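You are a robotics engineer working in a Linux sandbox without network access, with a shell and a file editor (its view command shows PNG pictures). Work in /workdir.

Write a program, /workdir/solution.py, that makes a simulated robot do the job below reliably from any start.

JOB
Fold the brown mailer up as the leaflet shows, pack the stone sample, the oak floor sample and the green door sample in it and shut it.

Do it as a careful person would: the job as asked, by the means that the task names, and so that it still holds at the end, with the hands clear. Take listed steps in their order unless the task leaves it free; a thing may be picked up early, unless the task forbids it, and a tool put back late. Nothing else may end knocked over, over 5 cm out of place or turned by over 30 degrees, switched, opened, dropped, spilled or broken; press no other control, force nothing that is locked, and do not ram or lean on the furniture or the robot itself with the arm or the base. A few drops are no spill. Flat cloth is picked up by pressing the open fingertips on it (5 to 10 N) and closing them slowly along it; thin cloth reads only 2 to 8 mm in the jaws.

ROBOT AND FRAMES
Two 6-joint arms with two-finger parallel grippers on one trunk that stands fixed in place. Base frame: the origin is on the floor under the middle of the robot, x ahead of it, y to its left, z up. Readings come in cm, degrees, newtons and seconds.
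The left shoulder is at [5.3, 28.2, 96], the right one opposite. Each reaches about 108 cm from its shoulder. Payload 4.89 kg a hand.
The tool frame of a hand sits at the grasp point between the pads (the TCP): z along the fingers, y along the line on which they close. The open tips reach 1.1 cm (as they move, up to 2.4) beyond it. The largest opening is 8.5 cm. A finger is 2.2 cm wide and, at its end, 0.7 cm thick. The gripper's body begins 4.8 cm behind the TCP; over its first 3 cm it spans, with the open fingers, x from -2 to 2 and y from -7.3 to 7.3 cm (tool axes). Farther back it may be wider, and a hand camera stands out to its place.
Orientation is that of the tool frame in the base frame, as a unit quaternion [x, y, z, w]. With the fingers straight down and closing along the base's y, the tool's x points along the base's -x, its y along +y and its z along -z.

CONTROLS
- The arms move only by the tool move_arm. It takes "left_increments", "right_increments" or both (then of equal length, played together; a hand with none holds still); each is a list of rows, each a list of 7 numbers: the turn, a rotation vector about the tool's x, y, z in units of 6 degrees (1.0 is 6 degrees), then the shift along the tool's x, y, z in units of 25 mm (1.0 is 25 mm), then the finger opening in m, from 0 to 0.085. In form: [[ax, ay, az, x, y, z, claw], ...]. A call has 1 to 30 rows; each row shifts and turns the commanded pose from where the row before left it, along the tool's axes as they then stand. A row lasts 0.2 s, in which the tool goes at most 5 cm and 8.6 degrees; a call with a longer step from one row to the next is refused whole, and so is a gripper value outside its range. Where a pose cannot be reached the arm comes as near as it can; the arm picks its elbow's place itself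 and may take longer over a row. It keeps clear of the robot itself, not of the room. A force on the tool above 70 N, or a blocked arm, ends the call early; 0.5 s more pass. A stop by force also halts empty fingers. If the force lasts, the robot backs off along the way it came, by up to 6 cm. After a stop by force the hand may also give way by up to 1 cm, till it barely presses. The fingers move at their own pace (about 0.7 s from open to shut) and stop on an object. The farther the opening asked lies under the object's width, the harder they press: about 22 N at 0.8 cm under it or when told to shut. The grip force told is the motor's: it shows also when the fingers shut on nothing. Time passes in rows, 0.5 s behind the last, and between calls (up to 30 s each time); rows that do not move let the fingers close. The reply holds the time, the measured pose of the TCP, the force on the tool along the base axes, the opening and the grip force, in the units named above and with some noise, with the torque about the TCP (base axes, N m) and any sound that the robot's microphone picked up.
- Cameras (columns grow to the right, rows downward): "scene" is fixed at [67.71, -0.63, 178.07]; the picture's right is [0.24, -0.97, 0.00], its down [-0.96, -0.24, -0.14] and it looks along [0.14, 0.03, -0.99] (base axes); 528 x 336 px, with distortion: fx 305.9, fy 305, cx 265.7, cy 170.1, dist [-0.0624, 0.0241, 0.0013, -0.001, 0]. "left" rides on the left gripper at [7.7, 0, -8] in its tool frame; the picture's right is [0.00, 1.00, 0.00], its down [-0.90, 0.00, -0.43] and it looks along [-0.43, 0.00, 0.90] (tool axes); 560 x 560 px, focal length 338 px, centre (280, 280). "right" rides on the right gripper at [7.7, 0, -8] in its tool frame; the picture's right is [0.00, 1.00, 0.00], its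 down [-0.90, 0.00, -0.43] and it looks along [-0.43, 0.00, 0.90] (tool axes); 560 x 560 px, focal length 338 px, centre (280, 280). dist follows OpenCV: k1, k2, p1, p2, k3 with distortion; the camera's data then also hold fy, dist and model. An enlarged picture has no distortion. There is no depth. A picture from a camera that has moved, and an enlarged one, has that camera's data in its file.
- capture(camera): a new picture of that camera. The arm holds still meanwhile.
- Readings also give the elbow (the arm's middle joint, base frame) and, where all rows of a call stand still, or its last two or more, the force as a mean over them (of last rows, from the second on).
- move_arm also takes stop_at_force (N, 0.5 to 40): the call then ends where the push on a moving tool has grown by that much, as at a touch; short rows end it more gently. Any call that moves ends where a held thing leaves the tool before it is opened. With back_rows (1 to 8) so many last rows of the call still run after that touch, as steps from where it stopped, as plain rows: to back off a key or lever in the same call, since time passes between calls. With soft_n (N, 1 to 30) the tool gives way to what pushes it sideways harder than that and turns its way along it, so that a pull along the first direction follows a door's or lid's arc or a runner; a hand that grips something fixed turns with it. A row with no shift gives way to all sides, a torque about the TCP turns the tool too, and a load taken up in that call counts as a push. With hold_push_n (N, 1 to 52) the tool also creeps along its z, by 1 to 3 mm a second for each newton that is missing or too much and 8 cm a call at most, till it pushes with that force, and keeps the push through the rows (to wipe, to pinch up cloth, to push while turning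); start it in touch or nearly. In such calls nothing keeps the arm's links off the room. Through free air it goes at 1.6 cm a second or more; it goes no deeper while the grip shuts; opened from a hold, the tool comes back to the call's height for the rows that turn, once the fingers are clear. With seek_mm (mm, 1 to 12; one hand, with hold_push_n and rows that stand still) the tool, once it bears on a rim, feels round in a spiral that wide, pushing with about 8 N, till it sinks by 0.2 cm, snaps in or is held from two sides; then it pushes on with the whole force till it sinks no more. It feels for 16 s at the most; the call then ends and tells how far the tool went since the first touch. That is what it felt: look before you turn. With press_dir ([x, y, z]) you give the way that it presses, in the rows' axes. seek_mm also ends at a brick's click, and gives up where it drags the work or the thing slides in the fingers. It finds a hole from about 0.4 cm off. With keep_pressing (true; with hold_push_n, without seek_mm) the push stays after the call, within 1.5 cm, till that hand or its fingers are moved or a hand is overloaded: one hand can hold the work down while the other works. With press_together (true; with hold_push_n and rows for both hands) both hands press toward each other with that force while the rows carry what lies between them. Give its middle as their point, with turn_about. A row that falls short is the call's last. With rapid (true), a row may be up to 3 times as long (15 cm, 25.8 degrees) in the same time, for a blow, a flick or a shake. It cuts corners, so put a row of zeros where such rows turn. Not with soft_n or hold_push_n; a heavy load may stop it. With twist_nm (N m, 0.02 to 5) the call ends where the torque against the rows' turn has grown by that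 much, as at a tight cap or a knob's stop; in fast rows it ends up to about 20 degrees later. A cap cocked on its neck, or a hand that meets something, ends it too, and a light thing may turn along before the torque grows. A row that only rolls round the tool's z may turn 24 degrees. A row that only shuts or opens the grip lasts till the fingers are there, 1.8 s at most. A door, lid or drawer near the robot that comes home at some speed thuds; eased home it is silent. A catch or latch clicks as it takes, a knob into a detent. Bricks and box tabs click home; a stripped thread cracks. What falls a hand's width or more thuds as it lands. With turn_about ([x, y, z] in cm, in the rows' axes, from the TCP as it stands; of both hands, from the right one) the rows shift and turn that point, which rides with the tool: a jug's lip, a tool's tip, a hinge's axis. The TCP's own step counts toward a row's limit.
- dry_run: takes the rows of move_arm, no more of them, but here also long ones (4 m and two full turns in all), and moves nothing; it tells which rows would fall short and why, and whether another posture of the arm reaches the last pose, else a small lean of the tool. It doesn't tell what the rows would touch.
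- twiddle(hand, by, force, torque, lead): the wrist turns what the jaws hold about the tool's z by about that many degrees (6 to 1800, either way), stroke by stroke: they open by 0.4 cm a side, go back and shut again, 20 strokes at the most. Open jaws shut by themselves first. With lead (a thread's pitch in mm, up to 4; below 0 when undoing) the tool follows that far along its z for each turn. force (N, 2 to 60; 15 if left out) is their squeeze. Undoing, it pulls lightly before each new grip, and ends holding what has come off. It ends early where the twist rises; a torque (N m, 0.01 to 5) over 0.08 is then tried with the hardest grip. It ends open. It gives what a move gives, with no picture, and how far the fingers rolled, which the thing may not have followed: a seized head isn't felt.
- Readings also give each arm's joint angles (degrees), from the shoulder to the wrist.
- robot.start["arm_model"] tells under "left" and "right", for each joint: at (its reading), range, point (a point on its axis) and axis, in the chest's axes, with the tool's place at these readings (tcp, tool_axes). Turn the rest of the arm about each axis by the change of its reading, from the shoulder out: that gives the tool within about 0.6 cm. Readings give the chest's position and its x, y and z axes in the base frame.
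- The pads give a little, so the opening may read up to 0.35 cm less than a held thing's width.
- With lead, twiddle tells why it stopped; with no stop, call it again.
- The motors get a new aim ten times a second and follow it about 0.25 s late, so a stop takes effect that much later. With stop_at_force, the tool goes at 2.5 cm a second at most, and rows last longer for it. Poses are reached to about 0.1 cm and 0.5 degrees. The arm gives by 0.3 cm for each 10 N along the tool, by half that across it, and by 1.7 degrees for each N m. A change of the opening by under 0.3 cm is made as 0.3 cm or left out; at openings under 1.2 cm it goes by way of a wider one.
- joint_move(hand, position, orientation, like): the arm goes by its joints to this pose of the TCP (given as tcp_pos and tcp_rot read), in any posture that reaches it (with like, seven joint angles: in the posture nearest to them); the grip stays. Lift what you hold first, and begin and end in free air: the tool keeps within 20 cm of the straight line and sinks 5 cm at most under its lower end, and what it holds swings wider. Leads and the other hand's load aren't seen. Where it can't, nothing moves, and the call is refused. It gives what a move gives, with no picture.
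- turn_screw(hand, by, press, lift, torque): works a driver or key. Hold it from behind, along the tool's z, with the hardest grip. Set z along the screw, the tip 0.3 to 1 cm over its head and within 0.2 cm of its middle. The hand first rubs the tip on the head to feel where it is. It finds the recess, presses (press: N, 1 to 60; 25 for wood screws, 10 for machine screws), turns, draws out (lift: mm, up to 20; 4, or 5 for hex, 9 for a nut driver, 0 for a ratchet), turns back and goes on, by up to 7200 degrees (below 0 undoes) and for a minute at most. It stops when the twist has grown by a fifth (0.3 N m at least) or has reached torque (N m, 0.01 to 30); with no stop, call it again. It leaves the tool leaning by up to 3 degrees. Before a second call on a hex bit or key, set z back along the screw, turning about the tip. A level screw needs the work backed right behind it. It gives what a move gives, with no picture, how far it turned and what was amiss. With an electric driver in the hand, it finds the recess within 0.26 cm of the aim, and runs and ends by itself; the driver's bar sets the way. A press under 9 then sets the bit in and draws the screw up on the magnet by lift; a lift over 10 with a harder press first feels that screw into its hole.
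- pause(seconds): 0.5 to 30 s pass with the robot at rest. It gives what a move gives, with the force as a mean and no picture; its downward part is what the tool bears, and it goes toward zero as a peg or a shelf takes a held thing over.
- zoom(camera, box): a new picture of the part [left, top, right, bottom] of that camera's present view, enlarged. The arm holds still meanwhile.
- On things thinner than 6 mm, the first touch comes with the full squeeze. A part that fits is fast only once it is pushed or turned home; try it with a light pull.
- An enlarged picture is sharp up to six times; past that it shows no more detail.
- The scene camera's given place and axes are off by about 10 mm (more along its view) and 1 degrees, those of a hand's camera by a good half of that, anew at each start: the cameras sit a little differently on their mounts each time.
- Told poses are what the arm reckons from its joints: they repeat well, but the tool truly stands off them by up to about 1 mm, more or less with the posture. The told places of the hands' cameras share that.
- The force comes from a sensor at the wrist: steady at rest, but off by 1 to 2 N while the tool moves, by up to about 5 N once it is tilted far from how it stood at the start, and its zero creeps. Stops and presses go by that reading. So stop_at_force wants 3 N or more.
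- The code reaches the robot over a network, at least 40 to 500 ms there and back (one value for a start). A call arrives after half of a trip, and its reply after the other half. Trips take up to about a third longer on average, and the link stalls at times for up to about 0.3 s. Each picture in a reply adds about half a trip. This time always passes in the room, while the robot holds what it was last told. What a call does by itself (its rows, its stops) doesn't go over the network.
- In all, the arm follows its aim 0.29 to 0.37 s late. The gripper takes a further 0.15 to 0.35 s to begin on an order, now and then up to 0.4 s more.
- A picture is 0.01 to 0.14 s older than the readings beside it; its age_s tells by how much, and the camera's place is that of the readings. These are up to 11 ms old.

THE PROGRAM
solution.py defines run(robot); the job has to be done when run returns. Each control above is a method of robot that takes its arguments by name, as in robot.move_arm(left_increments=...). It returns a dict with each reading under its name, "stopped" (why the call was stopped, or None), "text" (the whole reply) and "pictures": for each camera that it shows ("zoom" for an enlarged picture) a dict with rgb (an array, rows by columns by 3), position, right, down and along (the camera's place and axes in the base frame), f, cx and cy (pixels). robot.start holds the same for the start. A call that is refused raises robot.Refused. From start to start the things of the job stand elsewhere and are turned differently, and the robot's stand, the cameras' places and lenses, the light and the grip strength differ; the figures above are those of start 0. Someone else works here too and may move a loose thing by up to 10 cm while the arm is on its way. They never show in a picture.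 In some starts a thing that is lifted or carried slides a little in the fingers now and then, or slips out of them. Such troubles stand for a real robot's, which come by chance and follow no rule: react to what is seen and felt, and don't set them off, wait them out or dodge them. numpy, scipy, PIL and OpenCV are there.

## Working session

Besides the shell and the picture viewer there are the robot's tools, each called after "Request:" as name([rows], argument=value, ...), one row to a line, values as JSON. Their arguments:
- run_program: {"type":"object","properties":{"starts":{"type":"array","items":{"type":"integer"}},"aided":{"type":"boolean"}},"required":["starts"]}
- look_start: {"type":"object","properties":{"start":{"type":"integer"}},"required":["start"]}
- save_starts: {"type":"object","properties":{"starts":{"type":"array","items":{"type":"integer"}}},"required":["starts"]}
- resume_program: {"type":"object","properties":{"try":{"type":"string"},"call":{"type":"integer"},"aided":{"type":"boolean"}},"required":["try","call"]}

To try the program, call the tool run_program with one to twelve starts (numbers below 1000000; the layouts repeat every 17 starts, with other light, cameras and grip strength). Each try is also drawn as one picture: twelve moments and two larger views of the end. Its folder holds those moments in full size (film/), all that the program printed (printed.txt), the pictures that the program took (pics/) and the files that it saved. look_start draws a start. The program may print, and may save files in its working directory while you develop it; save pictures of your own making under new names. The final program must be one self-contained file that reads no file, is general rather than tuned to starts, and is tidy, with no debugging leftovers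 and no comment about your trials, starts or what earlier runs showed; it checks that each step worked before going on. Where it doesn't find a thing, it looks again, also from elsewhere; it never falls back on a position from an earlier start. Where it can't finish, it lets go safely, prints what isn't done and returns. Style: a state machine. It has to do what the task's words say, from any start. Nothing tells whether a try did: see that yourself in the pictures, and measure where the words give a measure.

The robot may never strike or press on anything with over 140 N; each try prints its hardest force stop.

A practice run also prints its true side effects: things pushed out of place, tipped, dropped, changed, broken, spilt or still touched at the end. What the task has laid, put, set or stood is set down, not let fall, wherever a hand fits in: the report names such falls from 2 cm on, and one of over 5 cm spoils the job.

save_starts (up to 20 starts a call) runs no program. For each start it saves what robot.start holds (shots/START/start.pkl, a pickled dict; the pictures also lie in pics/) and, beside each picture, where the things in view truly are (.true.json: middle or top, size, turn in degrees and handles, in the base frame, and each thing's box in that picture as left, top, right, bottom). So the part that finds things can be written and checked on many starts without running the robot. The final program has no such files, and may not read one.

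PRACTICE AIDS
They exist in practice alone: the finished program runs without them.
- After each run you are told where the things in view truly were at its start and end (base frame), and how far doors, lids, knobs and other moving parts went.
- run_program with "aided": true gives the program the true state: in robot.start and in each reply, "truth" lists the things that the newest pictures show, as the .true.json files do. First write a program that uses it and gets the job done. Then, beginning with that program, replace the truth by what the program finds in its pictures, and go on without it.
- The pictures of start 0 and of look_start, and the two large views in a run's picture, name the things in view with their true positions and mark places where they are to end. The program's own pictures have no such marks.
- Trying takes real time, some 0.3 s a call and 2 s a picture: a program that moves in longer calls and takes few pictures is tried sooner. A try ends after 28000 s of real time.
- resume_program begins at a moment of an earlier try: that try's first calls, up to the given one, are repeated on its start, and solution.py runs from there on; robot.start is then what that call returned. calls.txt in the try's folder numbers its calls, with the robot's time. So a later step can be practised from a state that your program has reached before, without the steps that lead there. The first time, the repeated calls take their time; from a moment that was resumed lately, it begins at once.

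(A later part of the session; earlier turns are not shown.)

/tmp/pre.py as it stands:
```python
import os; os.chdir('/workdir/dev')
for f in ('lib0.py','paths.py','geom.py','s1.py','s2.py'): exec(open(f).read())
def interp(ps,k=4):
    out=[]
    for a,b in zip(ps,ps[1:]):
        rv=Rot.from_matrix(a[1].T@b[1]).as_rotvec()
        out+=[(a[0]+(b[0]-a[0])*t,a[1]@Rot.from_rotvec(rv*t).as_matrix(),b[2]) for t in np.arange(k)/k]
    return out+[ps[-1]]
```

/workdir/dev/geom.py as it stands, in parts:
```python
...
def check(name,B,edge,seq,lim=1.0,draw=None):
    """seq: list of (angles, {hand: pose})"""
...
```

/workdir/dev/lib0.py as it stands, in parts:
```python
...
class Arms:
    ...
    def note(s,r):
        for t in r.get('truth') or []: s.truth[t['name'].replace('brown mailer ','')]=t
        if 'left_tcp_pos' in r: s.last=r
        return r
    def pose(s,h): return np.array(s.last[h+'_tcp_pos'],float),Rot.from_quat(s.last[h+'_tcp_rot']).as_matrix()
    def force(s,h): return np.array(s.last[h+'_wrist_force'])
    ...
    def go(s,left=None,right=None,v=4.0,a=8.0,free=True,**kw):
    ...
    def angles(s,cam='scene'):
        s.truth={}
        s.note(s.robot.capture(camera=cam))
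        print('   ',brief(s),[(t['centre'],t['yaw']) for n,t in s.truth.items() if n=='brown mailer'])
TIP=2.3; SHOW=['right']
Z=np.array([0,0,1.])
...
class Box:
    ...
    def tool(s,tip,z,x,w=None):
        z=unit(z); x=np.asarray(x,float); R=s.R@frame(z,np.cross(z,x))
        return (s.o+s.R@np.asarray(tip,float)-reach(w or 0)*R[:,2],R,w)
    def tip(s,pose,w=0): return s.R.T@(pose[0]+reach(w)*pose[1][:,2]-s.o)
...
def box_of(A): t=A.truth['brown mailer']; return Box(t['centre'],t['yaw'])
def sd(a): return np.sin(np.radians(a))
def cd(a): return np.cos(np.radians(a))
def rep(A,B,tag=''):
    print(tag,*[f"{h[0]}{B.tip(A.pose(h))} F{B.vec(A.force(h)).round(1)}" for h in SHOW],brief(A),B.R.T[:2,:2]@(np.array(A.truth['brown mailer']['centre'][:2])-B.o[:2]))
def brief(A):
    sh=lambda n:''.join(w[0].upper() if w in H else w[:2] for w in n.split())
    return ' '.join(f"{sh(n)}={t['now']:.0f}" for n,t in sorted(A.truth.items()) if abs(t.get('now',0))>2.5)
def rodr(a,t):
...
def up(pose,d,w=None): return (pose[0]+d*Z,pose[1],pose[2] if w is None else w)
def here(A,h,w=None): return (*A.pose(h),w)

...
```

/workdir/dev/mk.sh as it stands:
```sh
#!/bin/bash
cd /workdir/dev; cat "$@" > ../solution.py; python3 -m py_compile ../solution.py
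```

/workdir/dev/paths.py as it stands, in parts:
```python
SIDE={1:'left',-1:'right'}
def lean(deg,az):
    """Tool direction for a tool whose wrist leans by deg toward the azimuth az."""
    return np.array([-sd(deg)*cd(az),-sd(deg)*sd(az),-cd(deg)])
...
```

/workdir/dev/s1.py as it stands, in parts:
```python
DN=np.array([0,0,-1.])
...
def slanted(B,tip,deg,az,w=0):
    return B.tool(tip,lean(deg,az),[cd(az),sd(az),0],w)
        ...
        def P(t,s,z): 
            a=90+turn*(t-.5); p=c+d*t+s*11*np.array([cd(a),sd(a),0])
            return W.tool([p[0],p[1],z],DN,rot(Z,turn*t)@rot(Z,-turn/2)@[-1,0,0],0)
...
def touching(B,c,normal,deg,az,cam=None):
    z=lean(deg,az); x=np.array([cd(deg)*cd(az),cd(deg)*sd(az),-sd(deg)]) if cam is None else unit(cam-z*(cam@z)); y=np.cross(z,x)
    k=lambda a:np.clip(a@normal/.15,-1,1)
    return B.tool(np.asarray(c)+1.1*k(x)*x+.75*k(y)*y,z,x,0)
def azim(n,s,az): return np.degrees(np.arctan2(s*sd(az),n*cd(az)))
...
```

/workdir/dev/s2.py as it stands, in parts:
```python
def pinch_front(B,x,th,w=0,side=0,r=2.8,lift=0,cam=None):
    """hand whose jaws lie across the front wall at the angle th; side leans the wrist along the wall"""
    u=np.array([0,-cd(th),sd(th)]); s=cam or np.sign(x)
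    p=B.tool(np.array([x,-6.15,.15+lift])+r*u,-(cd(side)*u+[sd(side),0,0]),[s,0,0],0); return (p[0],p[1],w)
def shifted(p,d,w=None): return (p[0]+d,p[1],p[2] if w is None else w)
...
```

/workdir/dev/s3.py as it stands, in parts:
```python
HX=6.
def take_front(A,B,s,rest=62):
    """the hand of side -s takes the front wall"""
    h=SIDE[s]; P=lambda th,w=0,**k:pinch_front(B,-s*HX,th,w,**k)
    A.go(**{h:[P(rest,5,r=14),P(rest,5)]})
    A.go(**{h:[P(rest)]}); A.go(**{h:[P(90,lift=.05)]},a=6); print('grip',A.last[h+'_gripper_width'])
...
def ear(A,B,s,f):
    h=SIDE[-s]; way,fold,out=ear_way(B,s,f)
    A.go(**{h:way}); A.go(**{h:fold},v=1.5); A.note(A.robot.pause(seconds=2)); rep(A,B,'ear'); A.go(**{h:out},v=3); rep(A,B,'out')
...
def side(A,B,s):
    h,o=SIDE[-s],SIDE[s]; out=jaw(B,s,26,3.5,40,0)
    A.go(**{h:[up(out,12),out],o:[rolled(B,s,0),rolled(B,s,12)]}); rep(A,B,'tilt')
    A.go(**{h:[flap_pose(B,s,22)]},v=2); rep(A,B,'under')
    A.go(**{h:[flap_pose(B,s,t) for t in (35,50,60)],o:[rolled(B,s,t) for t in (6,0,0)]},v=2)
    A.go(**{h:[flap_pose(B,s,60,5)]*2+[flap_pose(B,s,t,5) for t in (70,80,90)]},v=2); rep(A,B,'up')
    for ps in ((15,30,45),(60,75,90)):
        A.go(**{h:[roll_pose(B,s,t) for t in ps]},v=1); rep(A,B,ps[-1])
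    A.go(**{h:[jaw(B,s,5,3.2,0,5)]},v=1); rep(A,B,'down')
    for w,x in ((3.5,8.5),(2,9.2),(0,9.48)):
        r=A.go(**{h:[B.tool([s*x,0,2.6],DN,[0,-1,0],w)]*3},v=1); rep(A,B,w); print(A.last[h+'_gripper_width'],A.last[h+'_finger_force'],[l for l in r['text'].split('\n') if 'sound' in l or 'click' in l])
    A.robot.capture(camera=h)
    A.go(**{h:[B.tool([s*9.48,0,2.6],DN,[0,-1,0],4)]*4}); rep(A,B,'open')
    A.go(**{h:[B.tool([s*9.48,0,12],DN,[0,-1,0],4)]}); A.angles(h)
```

View /tmp/a.png

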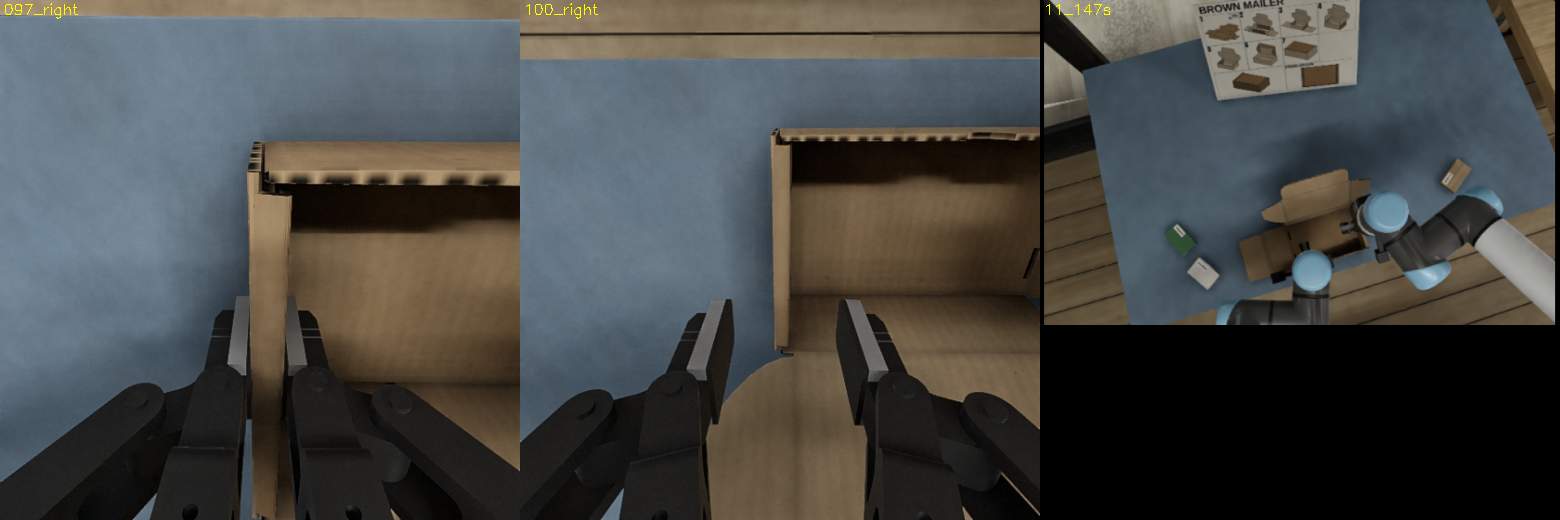

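```bash
cd /workdir
python3 - <<'E'
import json,glob,pickle,numpy as np
exec(open('dev/lib0.py').read())
for n in range(17):
    T={}
    for f in glob.glob(f'shots/{n}/pics/*.true.json'):
        d=json.load(open(f)); d=d if isinstance(d,list) else d.get('things',d)
        for t in d: T[t['name']]=t
    o=[]
    for k in ('brown mailer','stone sample','oak floor sample','green door sample'):
        t=T.get(k); o.append('%s(%5.1f,%5.1f,%4.0f)'%(k[0],*t['centre'][:2],t['yaw']) if t else '   -   ')
    print(n,*o,[ (k,t['centre']) for k,t in T.items() if 'mailer' not in k and 'sample' not in k])
print({k:(t.get('size')) for k,t in T.items() if 'sample' in k})
E
```

```text
0 b( 72.8, -2.3, -83) s( 88.5, 26.2,  67) o( 86.1,-29.5,-157) g( 76.3, 27.8,   8) []
1 b( 76.2, -2.9,-113) s( 63.9, 22.8,-173) o( 81.3,-29.1,  57) g( 74.0, 27.2,-114) []
2 b( 74.0,  6.9,-111) s( 89.3, 48.1, 148) o( 68.1,-26.8,-146) g( 72.6, 34.9,  -4) []
3 b( 78.9,-15.4,  26) s( 64.4, 20.1,  92) o( 85.8,-35.0, -10) g( 89.7, 20.4, -28) []
4 b( 73.4, -2.8, -80) s( 86.9, 33.2,-132) o( 73.7,-37.6, -30) g( 98.5, 25.0, -62) []
5 b( 78.2, 18.2, 160) s( 75.3, 43.5,  95) o( 73.2,-31.2,  78) g( 90.2, 41.8, -17) []
6 b( 77.6,  9.9,-136) s( 73.2, 28.3,-165) o( 80.9,-30.9,  96) g( 82.4, 40.7,  27) []
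7 b( 75.1,  7.2,-101) s( 95.7, 27.4, 147) o( 82.5,-25.5, 154) g( 91.5, 46.0, 167) []
8 b( 82.9,  4.2, 140) s( 75.4, 36.4, -27) o( 78.4,-30.6,  -3) g( 94.4, 37.8,  28) []
9 b( 81.7,  1.7, 145) s( 65.1, 29.6,  36) o( 85.9,-32.7,  92) g( 83.4, 27.9,-105) []
10 b( 81.3,  5.4, 142) s( 81.6, 43.1, 145) o( 78.1,-46.1,  14) g(104.3, 20.6, -51) []
11 b( 86.3, -6.3, 139) s( 83.9, 36.3, 128) o( 80.7,-45.6,  90) g( 92.3, 21.0, 166) []
12 b( 72.5,  1.1, -77) s( 72.2, 45.8, -94) o( 71.8,-33.2, 102) g( 70.8, 29.9, 170) []
13 b( 74.1, -3.9, -74) s( 68.9, 23.4, -40) o( 65.9,-34.3, 129) g( 91.9, 21.8,-116) []
14 b( 88.9,  8.2, 101) s( 67.0, 38.3,  35) o( 72.9,-37.1, 125) g( 77.8, 42.3,  27) []
15 b( 73.9,  0.6, -86) s( 79.5, 30.4, -42) o( 71.9,-32.7,  68) g( 92.8, 36.1, -94) []
16 b( 73.0,  0.2, -95) s( 63.1, 21.6, 104) o( 85.8,-41.2,-120) g( 81.0, 33.9, -46) []
{'stone sample': [7.5, 5.0, 1.8], 'oak floor sample': [9.0, 5.0, 1.6], 'green door sample': [8.0, 5.0, 1.6]}
```

```bash
cd /workdir/dev; python3 - <<'E'
s=open('s3.py').read()
s=s.replace("for w,x in ((3.5,8.5),(2,9.2),(0,9.48)):","for w,x in ((3.5,8.5),(2,9.2),(1.6,9.4),(1.25,9.48)):")
s=s.replace("[l for l in r['text'].split('\\n') if 'sound' in l or 'click' in l]","extra(r)")
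s=s.replace("    A.robot.capture(camera=h)\n","")
s+='''def extra(r): return {k:v for k,v in r.items() if v and not any(t in k for t in ('left_','right_','chest','truth','text','pictures','clock'))}
def park(n): return Box([0,0],0).tool([58,n*30,25],DN,[-1,0,0],0)
def leave_front(A,B,s):
    h=SIDE[s]; P=lambda th,w=0,**k:pinch_front(B,-s*HX,th,w,**k)
    A.go(**{h:[P(90,3)]*4+[P(90,3,r=12)]})
'''
open('s3.py','w').write(s)
E
cat > s4.py <<'E'
def pack(A,name,level):
    A.angles(); t=A.truth[name]; B=box_of(A); c=t['centre']; n=1 if c[1]>0 else -1; h=SIDE[n]
    S=Box(c,(t['yaw']+90)%180-90); G=lambda z,w:(*S.tool([0,0,z],DN,[-1,0,0],5)[:2],w)
    A.go(**{h:[G(14,8),G(.3,8)]}); A.go(**{h:[G(.3,0)]}); print('got',A.last[h+'_gripper_width'])
    D=lambda x,z,w=0:(*B.tool([x,.5,z],DN,[0,-1,0],5)[:2],w)
    A.go(**{h:[G(11,0),D(-n*24,11),D(0,11),D(0,level+1.1)]})
    A.go(**{h:[D(0,level)]},v=.3,stop_at_force=4); print('set',B.tip(A.pose(h),5),A.force(h))
    p=here(A,h,6.5); A.go(**{h:[p]*3}); A.go(**{h:[D(0,13,6.5),D(-n*24,13,6.5),park(n)]})
E
cat > e4.py <<'E'
def run(robot):
    global SHOW; SHOW=['left']
    A=Arms(robot); A.w['left']=0; A.angles('scene'); B=box_of(A)
    leave_front(A,B,1); A.go(left=[slanted(B,[-19,-4,18],25,-160)]); A.angles('left')
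    take_front(A,B,-1,85)
    ear(A,B,-1,1); ear(A,B,-1,-1); side(A,B,-1)
    leave_front(A,B,-1); A.go(left=[park(1)],right=[park(-1)]); A.angles()
    for nm,lv in (('stone sample',.3),('oak floor sample',2.1),('green door sample',3.7)): pack(A,nm,lv)
    A.angles()
E
./mk.sh lib0.py paths.py s1.py s2.py s3.py s4.py e4.py
```

```text
(no output)
```

Request:
resume_program(try="030_start14", call=74, aided=true)

```text
start 14: the program ran to its end; ended at 256 s after 54 calls; force stops 0; side effects: none; picture: runs/031_start14/film.png
truly, at the start (base frame, cm): brown mailer middle [88.9, 8.2, 74.1], turned 101.0 degrees; stone sample middle [67.0, 38.3, 74.9], turned 35.0 degrees; brown mailer inside top [88.5, 8.1, 74.3], turned 101.0 degrees; oak floor sample middle [72.9, -37.1, 74.8], turned 125.0 degrees; green door sample middle [77.8, 42.3, 74.8], turned 27.0 degrees; brown mailer left lid wing middle [72.9, -6.3, 74.1], turned to 0.0 degrees (shut 90.0, open 0.0); brown mailer tuck flap middle [62.2, 2.8, 74.1], turned to -0.0 degrees (shut 90.0, open 0.0); brown mailer lid middle [70.8, 4.5, 74.1], turned to -0.0 degrees (shut 90.0, open 0.0); brown mailer right lid wing middle [68.6, 15.3, 74.1], turned to 0.0 degrees (shut 90.0, open 0.0); brown mailer left back ear middle [82.3, -5.7, 74.1], turned to 0.0 degrees (shut 90.0, open 0.0); brown mailer right back ear middle [77.5, 18.3, 74.1], turned to 0.0 degrees (shut 90.0, open 0.0); brown mailer right inner wall middle [85.0, 27.7, 74.1], turned to 0.0 degrees (shut 90.0, open 0.0); brown mailer right wall top middle [85.7, 24.3, 74.1], turned to 0.0 degrees (shut 90.0, open 0.0); brown mailer right outer wall middle [86.3, 20.9, 74.1], turned to 0.0 degrees (shut 90.0,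 open 0.0); brown mailer back wall middle [79.8, 6.3, 74.1], turned to -0.0 degrees (shut 90.0, open 0.0); brown mailer left inner wall middle [92.8, -11.4, 74.1], turned to 0.0 degrees (shut 90.0, open 0.0)
truly, at the end (base frame, cm): brown mailer middle [67.0, 4.0, 74.1], turned -90.0 degrees; stone sample middle [67.5, 4.0, 75.2], turned 0.0 degrees; brown mailer inside top [67.4, 4.0, 74.3], turned -90.0 degrees; oak floor sample middle [67.6, 4.0, 76.9], turned -180.0 degrees; green door sample middle [67.5, 4.1, 78.5], turned 0.0 degrees; brown mailer left wall top middle [67.1, 17.7, 79.4], turned to 55.0 degrees (shut 90.0, open 0.0); brown mailer left inner wall middle [67.1, 14.8, 81.0], turned to 49.3 degrees (shut 90.0, open 0.0); brown mailer left lid wing middle [75.4, 15.0, 86.2], turned to 0.1 degrees (shut 90.0, open 0.0); brown mailer left front ear middle [63.6, 13.5, 77.2], turned to 89.1 degrees (shut 90.0, open 0.0); brown mailer left outer wall middle [67.1, 15.8, 76.6], turned to 50.6 degrees (shut 90.0, open 0.0); brown mailer right lid wing middle [75.3, -7.1, 86.2], turned to 1.4 degrees (shut 90.0, open 0.0); brown mailer right wall top middle [67.0, -5.5, 80.5], turned to 80.3 degrees (shut 90.0, open 0.0); brown mailer tuck flap middle [78.3, 3.9, 94.4], turned to -1.3 degrees (shut 90.0, open 0.0); brown mailer lid middle [75.3, 3.9, 86.1], turned to -17.6 degrees (shut 90.0, open 0.0); brown mailer right outer wall middle [67.0, -5.9, 77.3], turned to 89.6 degrees (shut 90.0, open 0.0); brown mailer front wall middle [60.9, 4.0, 77.3], turned to 89.6 degrees (shut 90.0, open 0.0)
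truly, parts that move: brown mailer left lid wing turns from 90 (shut) to 0 (open) degrees: 0 at the start, 0 to 0.1 on the way, 0.1 at the end; brown mailer tuck flap turns from 90 (shut) to 0 (open) degrees: -0 at the start, -1.3 to -0 on the way, -1.3 at the end; brown mailer lid turns from 90 (shut) to 0 (open) degrees: -0 at the start, -17.7 to -0 on the way, -17.6 at the end; brown mailer right lid wing turns from 90 (shut) to 0 (open) degrees: 0 at the start, 0 to 1.4 on the way, 1.4 at the end; brown mailer left back ear turns from 90 (shut) to 0 (open) degrees: 0 at the start, -43.8 to 172 on the way, 89.3 at the end; brown mailer right back ear turns from 90 (shut) to 0 (open) degrees: 0 at the start, -43.8 to 171.5 on the way, 89.5 at the end; brown mailer right inner wall turns from 90 (shut) to 0 (open) degrees: 0 at the start, 0 to 109.3 on the way, 99 at the end; brown mailer right wall top turns from 90 (shut) to 0 (open) degrees: 0 at the start, 0 to 97.8 on the way, 80.3 at the end
ouwa=91 Lwato=27 li=-18 Rfrea=90 Rinwa=99 Rouwa=90 Rwato=80 [ 0.1 -0. ]
90 l[-8.35 -0.02  6.74] F[-0.6  0.1  2. ] bawa=88 frwa=90 Lbaea=97 Lfrea=97 Linwa=12 Louwa=91 Lwato=74 li=-18 Rfrea=90 Rinwa=99 Rouwa=90 Rwato=80 [ 0.1 -0. ]
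down l[-8.27  0.06  3.01] F[0.3 0.4 2.4] bawa=88 frwa=90 Lbaea=94 Lfrea=96 Linwa=35 Louwa=90 Lwato=99 li=-18 Rfrea=90 Rinwa=99 Rouwa=90 Rwato=80 [ 0.1 -0. ]
3.5 l[-8.46 -0.02  2.38] F[2.4 0.7 0.2] bawa=88 frwa=90 Lbaea=93 Lfrea=94 Linwa=50 Louwa=90 Lwato=99 li=-18 Rfrea=90 Rinwa=99 Rouwa=90 Rwato=80 [0. 0.]
3.6 1.0 {"left joints allow a turn about the tool's z of": [190.0, -160.0]}
2 l[-9.06 -0.05  2.68] F[ 6.1 -0.8 -0.4] bawa=88 frwa=90 Lbaea=90 Lfrea=90 Linwa=64 Louwa=89 Lwato=98 li=-18 Rfrea=90 Rinwa=99 Rouwa=90 Rwato=80 [-0.2  0. ]
2.23 8.2 {"left joints allow a turn about the tool's z of": [190.0, -160.0]}
1.6 l[-9.22 -0.06  2.73] F[ 7.6 -0.8  0.9] bawa=88 frwa=90 Lbaea=90 Lfrea=90 Linwa=72 Louwa=89 Lwato=91 li=-18 Rfrea=90 Rinwa=99 Rouwa=90 Rwato=80 [-0.3  0. ]
2.11 19.5 {"left joints allow a turn about the tool's z of": [180.0, -160.0]}
1.25 l[-9.36  0.    2.76] F[ 5.5 -1.1  1.7] bawa=88 frwa=90 Lbaea=90 Lfrea=90 Linwa=95 Louwa=89 Lwato=76 li=-18 Rfrea=90 Rinwa=99 Rouwa=90 Rwato=80 [-0.1  0. ]
1.56 11.9 {"left joints allow a turn about the tool's z of": [180.0, -160.0]}
open l[-9.53  0.07  2.53] F[1.  0.5 0.6] bawa=88 frwa=90 Lbaea=90 Lfrea=90 Linwa=81 Louwa=88 Lwato=78 li=-18 Rfrea=90 Rinwa=99 Rouwa=90 Rwato=80 [ 0.1 -0. ]
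    frwa=90 Lfrea=89 Linwa=49 Louwa=51 Lwato=55 Rbaea=90 Rfrea=90 Rinwa=99 Rouwa=90 Rwato=80 [([67.0, 4.0, 74.2], -90.0)]
    Lfrea=89 Linwa=49 Louwa=51 Lwato=55 li=-18 Rfrea=90 Rouwa=90 Rwato=80 [([67.0, 4.0, 74.1], -90.0)]
    Lfrea=89 Linwa=49 Louwa=51 Lwato=55 li=-18 Rfrea=90 Rouwa=90 Rwato=80 [([67.0, 4.0, 74.1], -90.0)]
got 4.99
STOP stopped in row 4 (left hand): the force on the tool changed by as much
set [0.03 0.57 0.69] [ 0.1  0.  -1.8]
    Lfrea=89 Linwa=49 Louwa=51 Lwato=55 li=-18 Rfrea=90 Rouwa=90 Rwato=80 [([67.0, 4.0, 74.1], -90.0)]
got 4.99
STOP stopped in row 5 (right hand): the force on the tool changed by as muc
set [0.01 0.53 2.36] [0.3 0.1 0.9]
    frwa=90 Lfrea=89 Linwa=49 Louwa=51 Lwato=55 li=-18 Rfrea=90 Rouwa=90 Rwato=80 [([67.0, 4.0, 74.1], -90.0)]
got 4.99
STOP stopped in row 4 (left hand): the force on the tool changed by as much
set [-0.07  0.64  4.02] [0.4 0.2 0.3]
    frwa=90 Lfrea=89 Linwa=49 Louwa=51 Lwato=55 li=-18 Rfrea=90 Rouwa=90 Rwato=80 [([67.0, 4.0, 74.1], -90.0)]
```

```bash
cd /workdir; sed -n 96,104p runs/031_start14/calls.txt; cd dev; sed -i 's/(2,9.2),(1.6,9.4),(1.25,9.48))/(2,9.2),(0,9.48))/' s3.py
cat > e4.py <<'E'
def run(robot):
    global SHOW; SHOW=['left']
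    A=Arms(robot); A.w['right']=0; A.angles('left'); B=Box([67,4],-90); h='left'; s=-1
    r=A.go(**{h:[B.tool([s*9.48,0,2.6],DN,[0,-1,0],0)]*4},v=1); rep(A,B); print(extra(r)); print(r['text'][-300:])
    r=A.go(**{h:[B.tool([s*9.48,0,2.6],DN,[0,-1,0],4)]*4}); rep(A,B,'open'); print(extra(r))
    A.go(**{h:[B.tool([s*9.48,0,12],DN,[0,-1,0],4)]})
    leave_front(A,B,-1); A.go(left=[park(1)],right=[park(-1)]); A.angles()
    for nm,lv in (('stone sample',.3),('oak floor sample',2.1),('green door sample',3.7)): pack(A,nm,lv)
    A.angles()
E
./mk.sh lib0.py paths.py s1.py s2.py s3.py s4.py e4.py; grep -c . ../runs/031_start14/calls.txt; awk '{print $1,$2,$4}' ../runs/031_start14/calls.txt | sed -n 104,112p
```

```text
96 193.3 s move_arm
97 194.6 s move_arm
98 195.8 s move_arm
99 197.7 s move_arm
100 199.9 s move_arm
101 201.4 s move_arm
102 202.7 s move_arm
103 202.8 s capture
104 204.9 s move_arm
128
104 204.9 move_arm
105 208.0 move_arm
106 208.1 capture
107 208.2 capture
108 210.8 move_arm
109 212.5 move_arm
110 216.6 move_arm
111 218.1 move_arm
112 219.8 move_arm
```

Request:
resume_program(try="031_start14", call=100, aided=true)

```text
start 14: the program ran to its end; ended at 256 s after 29 calls; force stops 0; side effects: none; picture: runs/032_start14/film.png
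truly, at the start (base frame, cm): brown mailer middle [88.9, 8.2, 74.1], turned 101.0 degrees; stone sample middle [67.0, 38.3, 74.9], turned 35.0 degrees; brown mailer inside top [88.5, 8.1, 74.3], turned 101.0 degrees; oak floor sample middle [72.9, -37.1, 74.8], turned 125.0 degrees; green door sample middle [77.8, 42.3, 74.8], turned 27.0 degrees; brown mailer left lid wing middle [72.9, -6.3, 74.1], turned to 0.0 degrees (shut 90.0, open 0.0); brown mailer tuck flap middle [62.2, 2.8, 74.1], turned to -0.0 degrees (shut 90.0, open 0.0); brown mailer lid middle [70.8, 4.5, 74.1], turned to -0.0 degrees (shut 90.0, open 0.0); brown mailer right lid wing middle [68.6, 15.3, 74.1], turned to 0.0 degrees (shut 90.0, open 0.0); brown mailer left back ear middle [82.3, -5.7, 74.1], turned to 0.0 degrees (shut 90.0, open 0.0); brown mailer right back ear middle [77.5, 18.3, 74.1], turned to 0.0 degrees (shut 90.0, open 0.0); brown mailer right inner wall middle [85.0, 27.7, 74.1], turned to 0.0 degrees (shut 90.0, open 0.0); brown mailer right wall top middle [85.7, 24.3, 74.1], turned to 0.0 degrees (shut 90.0, open 0.0); brown mailer right outer wall middle [86.3, 20.9, 74.1], turned to 0.0 degrees (shut 90.0, open 0.0); brown mailer back wall middle [79.8, 6.3, 74.1], turned to -0.0 degrees (shut 90.0, open 0.0); brown mailer left inner wall middle [92.8, -11.4, 74.1], turned to 0.0 degrees (shut 90.0, open 0.0)
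truly, at the end (base frame, cm): brown mailer middle [67.0, 3.9, 74.1], turned -90.0 degrees; stone sample middle [67.6, 4.0, 75.2], turned 0.0 degrees; brown mailer inside top [67.4, 3.9, 74.3], turned -90.0 degrees; oak floor sample middle [67.5, 3.8, 76.9], turned -180.0 degrees; green door sample middle [67.4, 3.9, 78.5], turned 0.0 degrees; brown mailer left lid wing middle [75.5, 14.9, 86.2], turned to 0.1 degrees (shut 90.0, open 0.0); brown mailer left wall top middle [67.1, 13.4, 80.5], turned to 79.4 degrees (shut 90.0, open 0.0); brown mailer left front ear middle [63.7, 13.5, 77.2], turned to 89.6 degrees (shut 90.0, open 0.0); brown mailer left outer wall middle [67.1, 13.8, 77.3], turned to 89.6 degrees (shut 90.0, open 0.0); brown mailer left inner wall middle [67.1, 13.1, 77.5], turned to 99.9 degrees (shut 90.0, open 0.0); brown mailer right lid wing middle [75.3, -7.1, 86.2], turned to 1.4 degrees (shut 90.0, open 0.0); brown mailer right wall top middle [67.0, -5.6, 80.5], turned to 80.3 degrees (shut 90.0, open 0.0); brown mailer tuck flap middle [78.4, 3.9, 94.3], turned to -1.3 degrees (shut 90.0, open 0.0); brown mailer lid middle [75.4, 3.9, 86.1], turned to -17.5 degrees (shut 90.0, open 0.0); brown mailer right outer wall middle [67.0, -5.9, 77.3], turned to 89.6 degrees (shut 90.0, open 0.0); brown mailer right inner wall middle [67.0, -5.2, 77.5], turned to 99.0 degrees (shut 90.0, open 0.0)
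truly, parts that move: brown mailer left lid wing turns from 90 (shut) to 0 (open) degrees: 0 at the start, 0 to 0.1 on the way, 0.1 at the end; brown mailer tuck flap turns from 90 (shut) to 0 (open) degrees: -0 at the start, -1.3 to -0 on the way, -1.3 at the end; brown mailer lid turns from 90 (shut) to 0 (open) degrees: -0 at the start, -17.7 to -0 on the way, -17.5 at the end; brown mailer right lid wing turns from 90 (shut) to 0 (open) degrees: 0 at the start, 0 to 1.4 on the way, 1.4 at the end; brown mailer left back ear turns from 90 (shut) to 0 (open) degrees: 0 at the start, 0 to 0 on the way, 0 at the end; brown mailer right back ear turns from 90 (shut) to 0 (open) degrees: 0 at the start, 0 to 0 on the way, 0 at the end; brown mailer right inner wall turns from 90 (shut) to 0 (open) degrees: 0 at the start, 0 to 101.3 on the way, 99 at the end; brown mailer right wall top turns from 90 (shut) to 0 (open) degrees: 0 at the start, 0 to 80.3 on the way, 80.3 at the end
    bawa=88 frwa=90 Lfrea=90 Linwa=95 Louwa=89 Lwato=76 Rfrea=90 Rinwa=99 Rouwa=90 Rwato=80 [([67.0, 4.1, 74.2], -90.0)]
 l[-9.56  0.01  2.77] F[ 3.8 -1.3  6.2] bawa=88 frwa=90 Lfrea=90 Linwa=108 Louwa=90 Lwato=72 Rfrea=90 Rinwa=99 Rouwa=90 Rwato=80 [0. 0.]
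{"left joints allow a turn about the tool's z of": [180.0, -160.0]}
: 0.31
right_finger_force: 34.8
right_joint angles: [24.7, 39.1, 0.0, 91.7, 131.0, 90.0, -65.3]
right_elbow: [29.99, -30.2, 129.0]
left joints allow a turn about the tool's z of: [180.0, -160.0]
chest position: [-0.0, -0.0, 96.0]
chest axes: [[1.0, 0.0, 0.0001], [0.0, 1.0, 0.0], [-0.0001, 0.0, 1.0]]
open l[-9.71 -0.01  2.38] F[-0.1  0.4  0. ] bawa=88 frwa=90 Lfrea=90 Linwa=101 Louwa=90 Lwato=78 Rfrea=90 Rinwa=99 Rouwa=90 Rwato=80 [ 0.1 -0. ]
{"left joints allow a turn about the tool's z of": [180.0, -160.0]}
    Lfrea=90 Linwa=100 Louwa=90 Lwato=79 li=-18 Rfrea=90 Rouwa=90 Rwato=80 [([67.0, 3.9, 74.1], -90.0)]
    Lfrea=90 Linwa=100 Louwa=90 Lwato=79 li=-18 Rfrea=90 Rouwa=90 Rwato=80 [([67.0, 3.9, 74.1], -90.0)]
got 4.99
STOP stopped in row 4 (left hand): the force on the tool changed by as much
set [-0.1   0.54  0.58] [ 0.4  0.1 -0.6]
    Lfrea=90 Linwa=100 Louwa=90 Lwato=79 li=-18 Rfrea=90 Rouwa=90 Rwato=80 [([67.0, 3.9, 74.1], -90.0)]
got 4.99
STOP stopped in row 4 (right hand): the force on the tool changed by as muc
set [0.12 0.5  2.45] [0.7 0.5 1. ]
    Lfrea=90 Linwa=100 Louwa=90 Lwato=79 li=-18 Rfrea=90 Rouwa=90 Rwato=80 [([67.0, 3.9, 74.1], -90.0)]
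got 4.99
STOP stopped in row 4 (left hand): the force on the tool changed by as much
set [-0.04  0.5   4.04] [ 0.4 -0.1  0.4]
    Lfrea=90 Linwa=100 Louwa=90 Lwato=79 li=-18 Rfrea=90 Rouwa=90 Rwato=80 [([67.0, 3.9, 74.1], -90.0)]
```

```bash
cd /workdir; cd dev; cat > s5.py <<'E'
HINGE=np.array([0,6.37,6.45]); X=np.array([1.,0,0])
def lid_axes(b): return np.array([0,-cd(b),sd(b)]),np.array([0,-sd(b),-cd(b)])
def on_lidwing(B,s,b,ph,gap=0,d=4.2):
    e,m=lid_axes(b); u=cd(ph)*s*X+sd(ph)*m; nn=sd(ph)*s*X-cd(ph)*m
    return touching(B,HINGE+7.5*e+s*8.72*X+d*u+(.15+gap)*nn,nn,55,azim(s,1,np.interp(ph,[0,60],[14,0])))
def on_lid(B,s,b,r,gap=0,x=1.5,L=35,az=20):
    e,m=lid_axes(b); return touching(B,HINGE+r*e+s*x*X-(.15+gap)*m,-m,L,azim(s,1,az))
def on_tuck(B,s,b,ph,d,gap=0):
    e,m=lid_axes(b); t=cd(ph)*e+sd(ph)*m; nn=sd(ph)*e-cd(ph)*m
    return touching(B,HINGE+11.97*e+d*t+s*1.5*X+(.15+gap)*nn,nn,40,azim(s,1,np.interp(ph,[20,104],[0,-45])))
def both(A,f,steps,**kw): return A.go(left=[f(-1,*t) for t in steps],right=[f(1,*t) for t in steps],**kw)
WING=[(110,0),(100,10),(92,30),(88,55),(85,80),(82,95),(68,95),(55,95),(42,92)]
TUCK=[(42,0,4.6),(41,20,4.6),(40,40,4.6),(40,60,4.6),(40,80,4.6),(39,104,4.4),(30,104,3.8),(20,104,3.1)]
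def close(A):
    B=box_of(A); W=lambda s,*t:on_lidwing(B,s,*t)
    both(A,lambda s,k:shifted(W(s,110,0,2.5),k*(B.R@[s*7,0,5])),[(1,),(0,)])
    for t in WING[1:]: r=both(A,W,[t],v=1.5); rep(A,B,t)
    both(A,lambda s,k:shifted(W(s,42,92),B.R@[s*3,0,k]),[(0,),(8,)]); rep(A,B,'off'); A.angles()
    A.go(left=[on_lid(B,-1,42,5,7),on_lid(B,-1,42,5)],right=[on_tuck(B,1,42,0,4.6,4),on_tuck(B,1,42,0,4.6,.5)])
    for b,ph,d in TUCK[1:]:
        A.go(left=[on_lid(B,-1,b,5)],right=[on_tuck(B,1,b,ph,d)],v=1); rep(A,B,(b,ph))
    A.go(right=[on_tuck(B,1,20,104,3.1,2.5),up(on_tuck(B,1,20,104,3.1,2.5),6),on_lid(B,1,20,10.5,1,az=-10)]); rep(A,B,'let')
    for b in (14,8,3,0,-2):
        r=A.go(left=[on_lid(B,-1,b,5,.5)],right=[on_lid(B,1,b,10.5,az=-10)],v=.7); rep(A,B,b); print(*[v for k,v in extra(r).items() if 'allow' not in k],end='')
    A.go(left=[on_lid(B,-1,0,5,8)],right=[on_lid(B,1,0,10.5,8,az=-10)]); rep(A,B,'up')
    A.go(left=[park(1)],right=[park(-1)])
    for k in range(2): A.note(A.robot.pause(seconds=10)); A.angles()
E
cat > e4.py <<'E'
def run(robot):
    global SHOW; SHOW=['right']
    A=Arms(robot); A.angles('scene')
    close(A)
E
sed -i "s/if abs(t.get('now',0))>2.5)/if abs(t.get('now',0))>2.5 and not any(k in n for k in HIDE))/; s/^TIP=2.3;/HIDE=(); TIP=2.3;/" lib0.py; echo "HIDE=('ear','outer','inner','top')" >> e4.py
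./mk.sh lib0.py paths.py s1.py s2.py s3.py s4.py s5.py e4.py
cat > /tmp/c2.py <<'E'
exec(open('/tmp/pre.py').read()); exec(open('s3.py').read());exec(open('s5.py').read())
e=57
a={'back':88,'front':90}
for s in (1,-1): a.update({f'{k}{s}':90 for k in ('fear','bear','outer','top','inner')})
for c in ([67,4],[73.5,0]):
  B=Box(c,-90)
  check('wing',B,e,[({**a,'lid':92-b,'wing1':p,'wing-1':p},{'right':on_lidwing(B,1,b,p),'left':on_lidwing(B,-1,b,p)}) for b,p in WING],lim=1.5)
  check('tuck',B,e,[({**a,'lid':92-b,'wing1':90,'wing-1':90,'tuck':p},{'right':on_tuck(B,1,b,p,d),'left':on_lid(B,-1,b,5)}) for b,p,d in TUCK],lim=1.5)
  check('shut',B,e,[({**a,'lid':92-b,'wing1':90,'wing-1':90,'tuck':90},{'right':on_lid(B,1,b,10.5,az=-10),'left':on_lid(B,-1,b,5)}) for b in (20,0)],lim=1.5)
E
python3 /tmp/c2.py | cut -c1-420|head -9; tail -1 ../runs/032_start14/calls.txt
```

```text
wing {'r.pad-wing1': (-0.03, 5), 'r.link-wing1': (0.87, 0), 'l.pad-wing-1': (-0.03, 5), 'l.link-wing-1': (0.87, 0), 'r.pad-fear1': (0.63, 8), 'r.pad-outer1': (0.03, 8), 'r.pad-top1': (0.03, 8), 'r.pad-inner1': (0.58, 8), 'l.pad-fear-1': (0.63, 8), 'l.pad-outer-1': (0.03, 8), 'l.pad-top-1': (0.03, 8), 'l.pad-inner-1': (0.58, 8)}
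     left elbow>=70 J4 90..136 J5 35..40 J6 -124..-100
     right elbow>=69 J4 98..148 J5 35..38 J6 -116..-87
tuck {'r.pad-tuck': (-0.01, 1), 'r.link-tuck': (0.91, 7), 'l.pad-lid': (-0.01, 6), 'r.pad-front': (0.0, 7), 'r.link-lid': (0.91, 7)}
     left elbow>=79 J4 112..115 J5 56..56 J6 -105..-104
     right elbow>=98 J4 138..191 J5 52..76 J6 -71..-17
shut {'r.pad-lid': (-0.01, 0), 'r.pad-tuck': (0.6, 1), 'l.pad-lid': (-0.01, 0), 'r.pad-front': (1.15, 1)}
     left elbow>=82 J4 115..118 J5 56..56 J6 -104..-104
     right elbow>=99 J4 151..157 J5 59..59 J6 -59..-58
129 256.3 s capture
```

```bash
cd /workdir/dev; python3 - <<'E'
s=open('s5.py').read()
s=s.replace("touching(","facing(")
s=s.replace("def on_lidwing(B,s,b,ph,gap=0,d=4.2):\n    e,m=lid_axes(b);","""def facing(B,c,nn,L,az):
    z=lean(L,az); x=np.array([cd(L)*cd(az),cd(L)*sd(az),-sd(L)])
    return B.tool(c+(1.1*abs(x@nn)+.75*abs(np.cross(z,x)@nn))*nn,z,x,0)
def on_lidwing(B,s,b,ph,gap=0):
    d=np.interp(b,[42,70],[3.6,4.2]); e,m=lid_axes(b);""")
s=s.replace("nn,40,azim(s,1,np.interp(ph,[20,104],[0,-45])))","nn,30,azim(s,1,np.interp(ph,[20,104],[0,-22])))")
s=s.replace("(30,104,3.8),(20,104,3.1)]","(30,104,3.8),(24,104,3.3),(18,102,2.3)]").replace("20,104,3.1","18,102,2.3").replace("on_lid(B,1,20,","on_lid(B,1,18,").replace("(14,8,3,0,-2)","(12,6,2,0,-2)")
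open('s5.py','w').write(s)
E
./mk.sh lib0.py paths.py s1.py s2.py s3.py s4.py s5.py e4.py; python3 /tmp/c2.py | cut -c1-420|head -9|grep -v elbow
```

```text
wing {'r.pad-wing1': (-0.01, 0), 'r.link-wing1': (0.63, 0), 'l.pad-wing-1': (-0.01, 0), 'l.link-wing-1': (0.63, 0), 'r.pad-outer1': (1.28, 8), 'r.pad-top1': (1.28, 8), 'l.pad-outer-1': (1.28, 8), 'l.pad-top-1': (1.28, 8)}
tuck {'r.pad-tuck': (-0.01, 1), 'l.pad-lid': (-0.01, 6), 'r.link-lid': (0.27, 7), 'r.link-tuck': (0.27, 7), 'r.pad-lid': (0.5, 8), 'r.pad-front': (0.89, 8)}
shut {'r.pad-lid': (-0.01, 0), 'r.pad-tuck': (0.44, 1), 'l.pad-lid': (-0.01, 0), 'r.pad-front': (0.99, 1)}
```

Request:
resume_program(try="032_start14", call=129, aided=true)

```text
start 14: the program ran to its end; ended at 315 s after 33 calls; force stops 0; side effects: none; picture: runs/033_start14/film.png
truly, at the start (base frame, cm): brown mailer middle [88.9, 8.2, 74.1], turned 101.0 degrees; stone sample middle [67.0, 38.3, 74.9], turned 35.0 degrees; brown mailer inside top [88.5, 8.1, 74.3], turned 101.0 degrees; oak floor sample middle [72.9, -37.1, 74.8], turned 125.0 degrees; green door sample middle [77.8, 42.3, 74.8], turned 27.0 degrees; brown mailer left lid wing middle [72.9, -6.3, 74.1], turned to 0.0 degrees (shut 90.0, open 0.0); brown mailer tuck flap middle [62.2, 2.8, 74.1], turned to -0.0 degrees (shut 90.0, open 0.0); brown mailer lid middle [70.8, 4.5, 74.1], turned to -0.0 degrees (shut 90.0, open 0.0); brown mailer right lid wing middle [68.6, 15.3, 74.1], turned to 0.0 degrees (shut 90.0, open 0.0); brown mailer left back ear middle [82.3, -5.7, 74.1], turned to 0.0 degrees (shut 90.0, open 0.0); brown mailer right back ear middle [77.5, 18.3, 74.1], turned to 0.0 degrees (shut 90.0, open 0.0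); brown mailer right inner wall middle [85.0, 27.7, 74.1], turned to 0.0 degrees (shut 90.0, open 0.0); brown mailer right wall top middle [85.7, 24.3, 74.1], turned to 0.0 degrees (shut 90.0, open 0.0); brown mailer right outer wall middle [86.3, 20.9, 74.1], turned to 0.0 degrees (shut 90.0, open 0.0); brown mailer back wall middle [79.8, 6.3, 74.1], turned to -0.0 degrees (shut 90.0, open 0.0); brown mailer left inner wall middle [92.8, -11.4, 74.1], turned to 0.0 degrees (shut 90.0, open 0.0)
truly, at the end (base frame, cm): brown mailer middle [57.0, 5.8, 74.1], turned -99.0 degrees; brown mailer inside top [57.3, 5.7, 74.3], turned -99.0 degrees; brown mailer left lid wing middle [60.8, 16.3, 85.1], turned to -3.6 degrees (shut 90.0, open 0.0); brown mailer left wall top middle [58.5, 15.2, 80.4], turned to 94.9 degrees (shut 90.0, open 0.0); brown mailer tuck flap middle [53.1, 6.4, 91.4], turned to 1.4 degrees (shut 90.0, open 0.0); brown mailer left outer wall middle [58.5, 15.5, 77.3], turned to 89.6 degrees (shut 90.0, open 0.0); brown mailer left front ear middle [55.1, 15.7, 77.2], turned to 89.5 degrees (shut 90.0, open 0.0); brown mailer left inner wall middle [58.4, 14.8, 77.3], turned to 84.4 degrees (shut 90.0, open 0.0); brown mailer right lid wing middle [57.3, -5.5, 85.1], turned to -5.0 degrees (shut 90.0, open 0.0); brown mailer lid middle [59.0, 5.4, 84.9], turned to 40.5 degrees (shut 90.0, open 0.0); brown mailer front wall middle [50.9, 6.7, 77.3], turned to 89.7 degrees (shut 90.0, open 0.0); brown mailer back wall middle [63.0, 4.8, 77.3], turned to 91.2 degrees (shut 90.0, open 0.0); brown mailer right outer wall middle [55.4, -4.0, 77.3], turned to 89.6 degrees (shut 90.0, open 0.0)
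truly, parts that move: brown mailer left lid wing turns from 90 (shut) to 0 (open) degrees: 0 at the start, -16.8 to 14.1 on the way, -3.6 at the end; brown mailer tuck flap turns from 90 (shut) to 0 (open) degrees: -0 at the start, -1.3 to 4.7 on the way, 1.4 at the end; brown mailer lid turns from 90 (shut) to 0 (open) degrees: -0 at the start, -17.5 to 77.1 on the way, 40.5 at the end; brown mailer right lid wing turns from 90 (shut) to 0 (open) degrees: 0 at the start, -18.3 to 13 on the way, -5 at the end; brown mailer left back ear turns from 90 (shut) to 0 (open) degrees: 0 at the start, 0 to 0 on the way, 0 at the end; brown mailer right back ear turns from 90 (shut) to 0 (open) degrees: 0 at the start, 0 to 0 on the way, 0 at the end; brown mailer right inner wall turns from 90 (shut) to 0 (open) degrees: 0 at the start, 0 to 99 on the way, 85.2 at the end; brown mailer right wall top turns from 90 (shut) to 0 (open) degrees: 0 at the start, 0 to 94.1 on the way, 94.1 at the end
    li=-18 [([67.0, 3.9, 74.1], -90.0)]
(100, 10) r[13.18  8.2  13.71] F[-3.6  0.4  0.2] bawa=88 Lliwi=3 li=-10 Rliwi=3 [-0.1 -0.3]
(92, 30) r[13.01  5.62 13.95] F[-3.9  0.2  0.8] bawa=88 Lliwi=4 li=-5 Rliwi=4 [-0.  -2.1]
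(88, 55) r[12.11  3.37 13.79] F[-3.9 -0.1  0.5] bawa=88 Lliwi=3 li=-5 Rliwi=3 [-0.  -4.5]
(85, 80) r[10.76  1.77 13.75] F[ 6.3 -0.5  4.6] bawa=88 Lliwi=8 Rliwi=8 [-0.  -5.2]
(82, 95) r[ 9.32  1.14 13.26] F[-1.8 -0.5  1. ] bawa=88 Lliwi=10 li=11 Rliwi=10 [-0.5 -5.5]
(68, 95) r[ 9.17 -0.33 11.85] F[-2.1  0.1  1.3] bawa=88 Lliwi=12 li=21 Rliwi=11 [-0.6 -5.7]
(55, 95) r[ 9.34 -1.13 10.31] F[-2.1  0.2  1.6] bawa=88 Lliwi=11 li=24 Rliwi=12 [-0.7 -6.6]
(42, 92) r[ 9.37 -1.65  8.79] F[-2.6 -0.1  2.1] bawa=88 Lliwi=14 li=23 Rliwi=13 [-0.6 -7.7]
off r[12.44 -1.67 16.8 ] F[-3.9 -1.2  1. ] bawa=88 Lliwi=5 li=4 Rliwi=4 [-0.6 -8.2]
    bawa=91 Lliwi=5 li=4 Rliwi=4 [([58.8, 4.5, 74.1], -90.0)]
(41, 20) r[ 1.45 -6.52 16.82] F[-2.7  0.6  1.2] bawa=91 frwa=90 Lliwi=4 li=30 Rliwi=3 [-1.8 -7.9]
(40, 40) r[ 1.48 -7.43 14.96] F[-2.6  0.8  3. ] bawa=91 frwa=90 li=37 [-1.8 -7.9]
(40, 60) r[ 1.54 -7.47 13.55] F[-2.5  0.6  4.1] bawa=91 frwa=90 li=44 Rliwi=-3 [-1.8 -7.9]
(40, 80) r[ 1.56 -6.91 12.03] F[-1.7 -0.5  5. ] bawa=91 frwa=90 Lliwi=-4 li=49 Rliwi=-6 [-1.8 -7.9]
(39, 104) r[ 1.58 -5.58 10.57] F[-0.7 -0.2  5.9] bawa=91 frwa=90 Lliwi=-6 li=52 Rliwi=-8 [-1.8 -7.9]
(30, 104) r[ 1.55 -6.04  9.36] F[-0.8 -0.6  7.2] bawa=91 frwa=90 Lliwi=-12 li=65 Rliwi=-13 [-1.8 -7.9]
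(24, 104) r[ 1.53 -6.24  8.52] F[-0.7 -2.4  7.7] bawa=91 frwa=90 Lliwi=-16 li=74 Rliwi=-18 [-1.8 -7.9]
(18, 102) r[ 1.53 -6.32  8.24] F[-1.1  1.9  6.3] bawa=91 frwa=90 Lliwi=-17 li=77 Rliwi=-18 [-1.8 -7.9]
let r[ 1.54 -3.09 11.72] F[-2.4 -1.   0.7] bawa=91 frwa=90 Lliwi=-4 li=40 Rliwi=-5 [-1.9 -9.9]
12 r[ 1.48 -3.62  9.53] F[-2.2 -0.9  1.1] bawa=91 frwa=90 Lliwi=-4 li=40 Rliwi=-5 [-1.9 -9.9]
6 r[ 1.49 -3.95  8.38] F[-2.1 -0.5  0.8] bawa=91 frwa=90 Lliwi=-4 li=40 Rliwi=-5 [-1.9 -9.9]
2 r[ 1.5  -4.12  7.71] F[-2.1 -0.2  2.6] bawa=91 frwa=90 Lliwi=-4 li=40 Rliwi=-5 [-1.9 -9.9]
0 r[ 1.49 -4.06  7.44] F[-2.3  1.1  7.1] bawa=91 frwa=90 Lliwi=-4 li=41 Rliwi=-5 [-1.9 -9.9]
-2 r[ 1.48 -4.01  7.32] F[-2.2  2.   9.9] bawa=91 frwa=90 Lliwi=-4 li=44 Rliwi=-5 [-1.9 -9.9]
up r[ 1.49 -4.18 15.1 ] F[-1.8 -0.5 -0.1] bawa=91 frwa=90 Lliwi=-4 li=40 Rliwi=-5 [ -1.9 -10. ]
    bawa=91 frwa=90 Lliwi=-4 li=40 Rliwi=-5 [([57.0, 5.8, 74.1], -99.0)]
    bawa=91 frwa=90 Lliwi=-4 li=40 Rliwi=-5 [([57.0, 5.8, 74.1], -99.0)]
```

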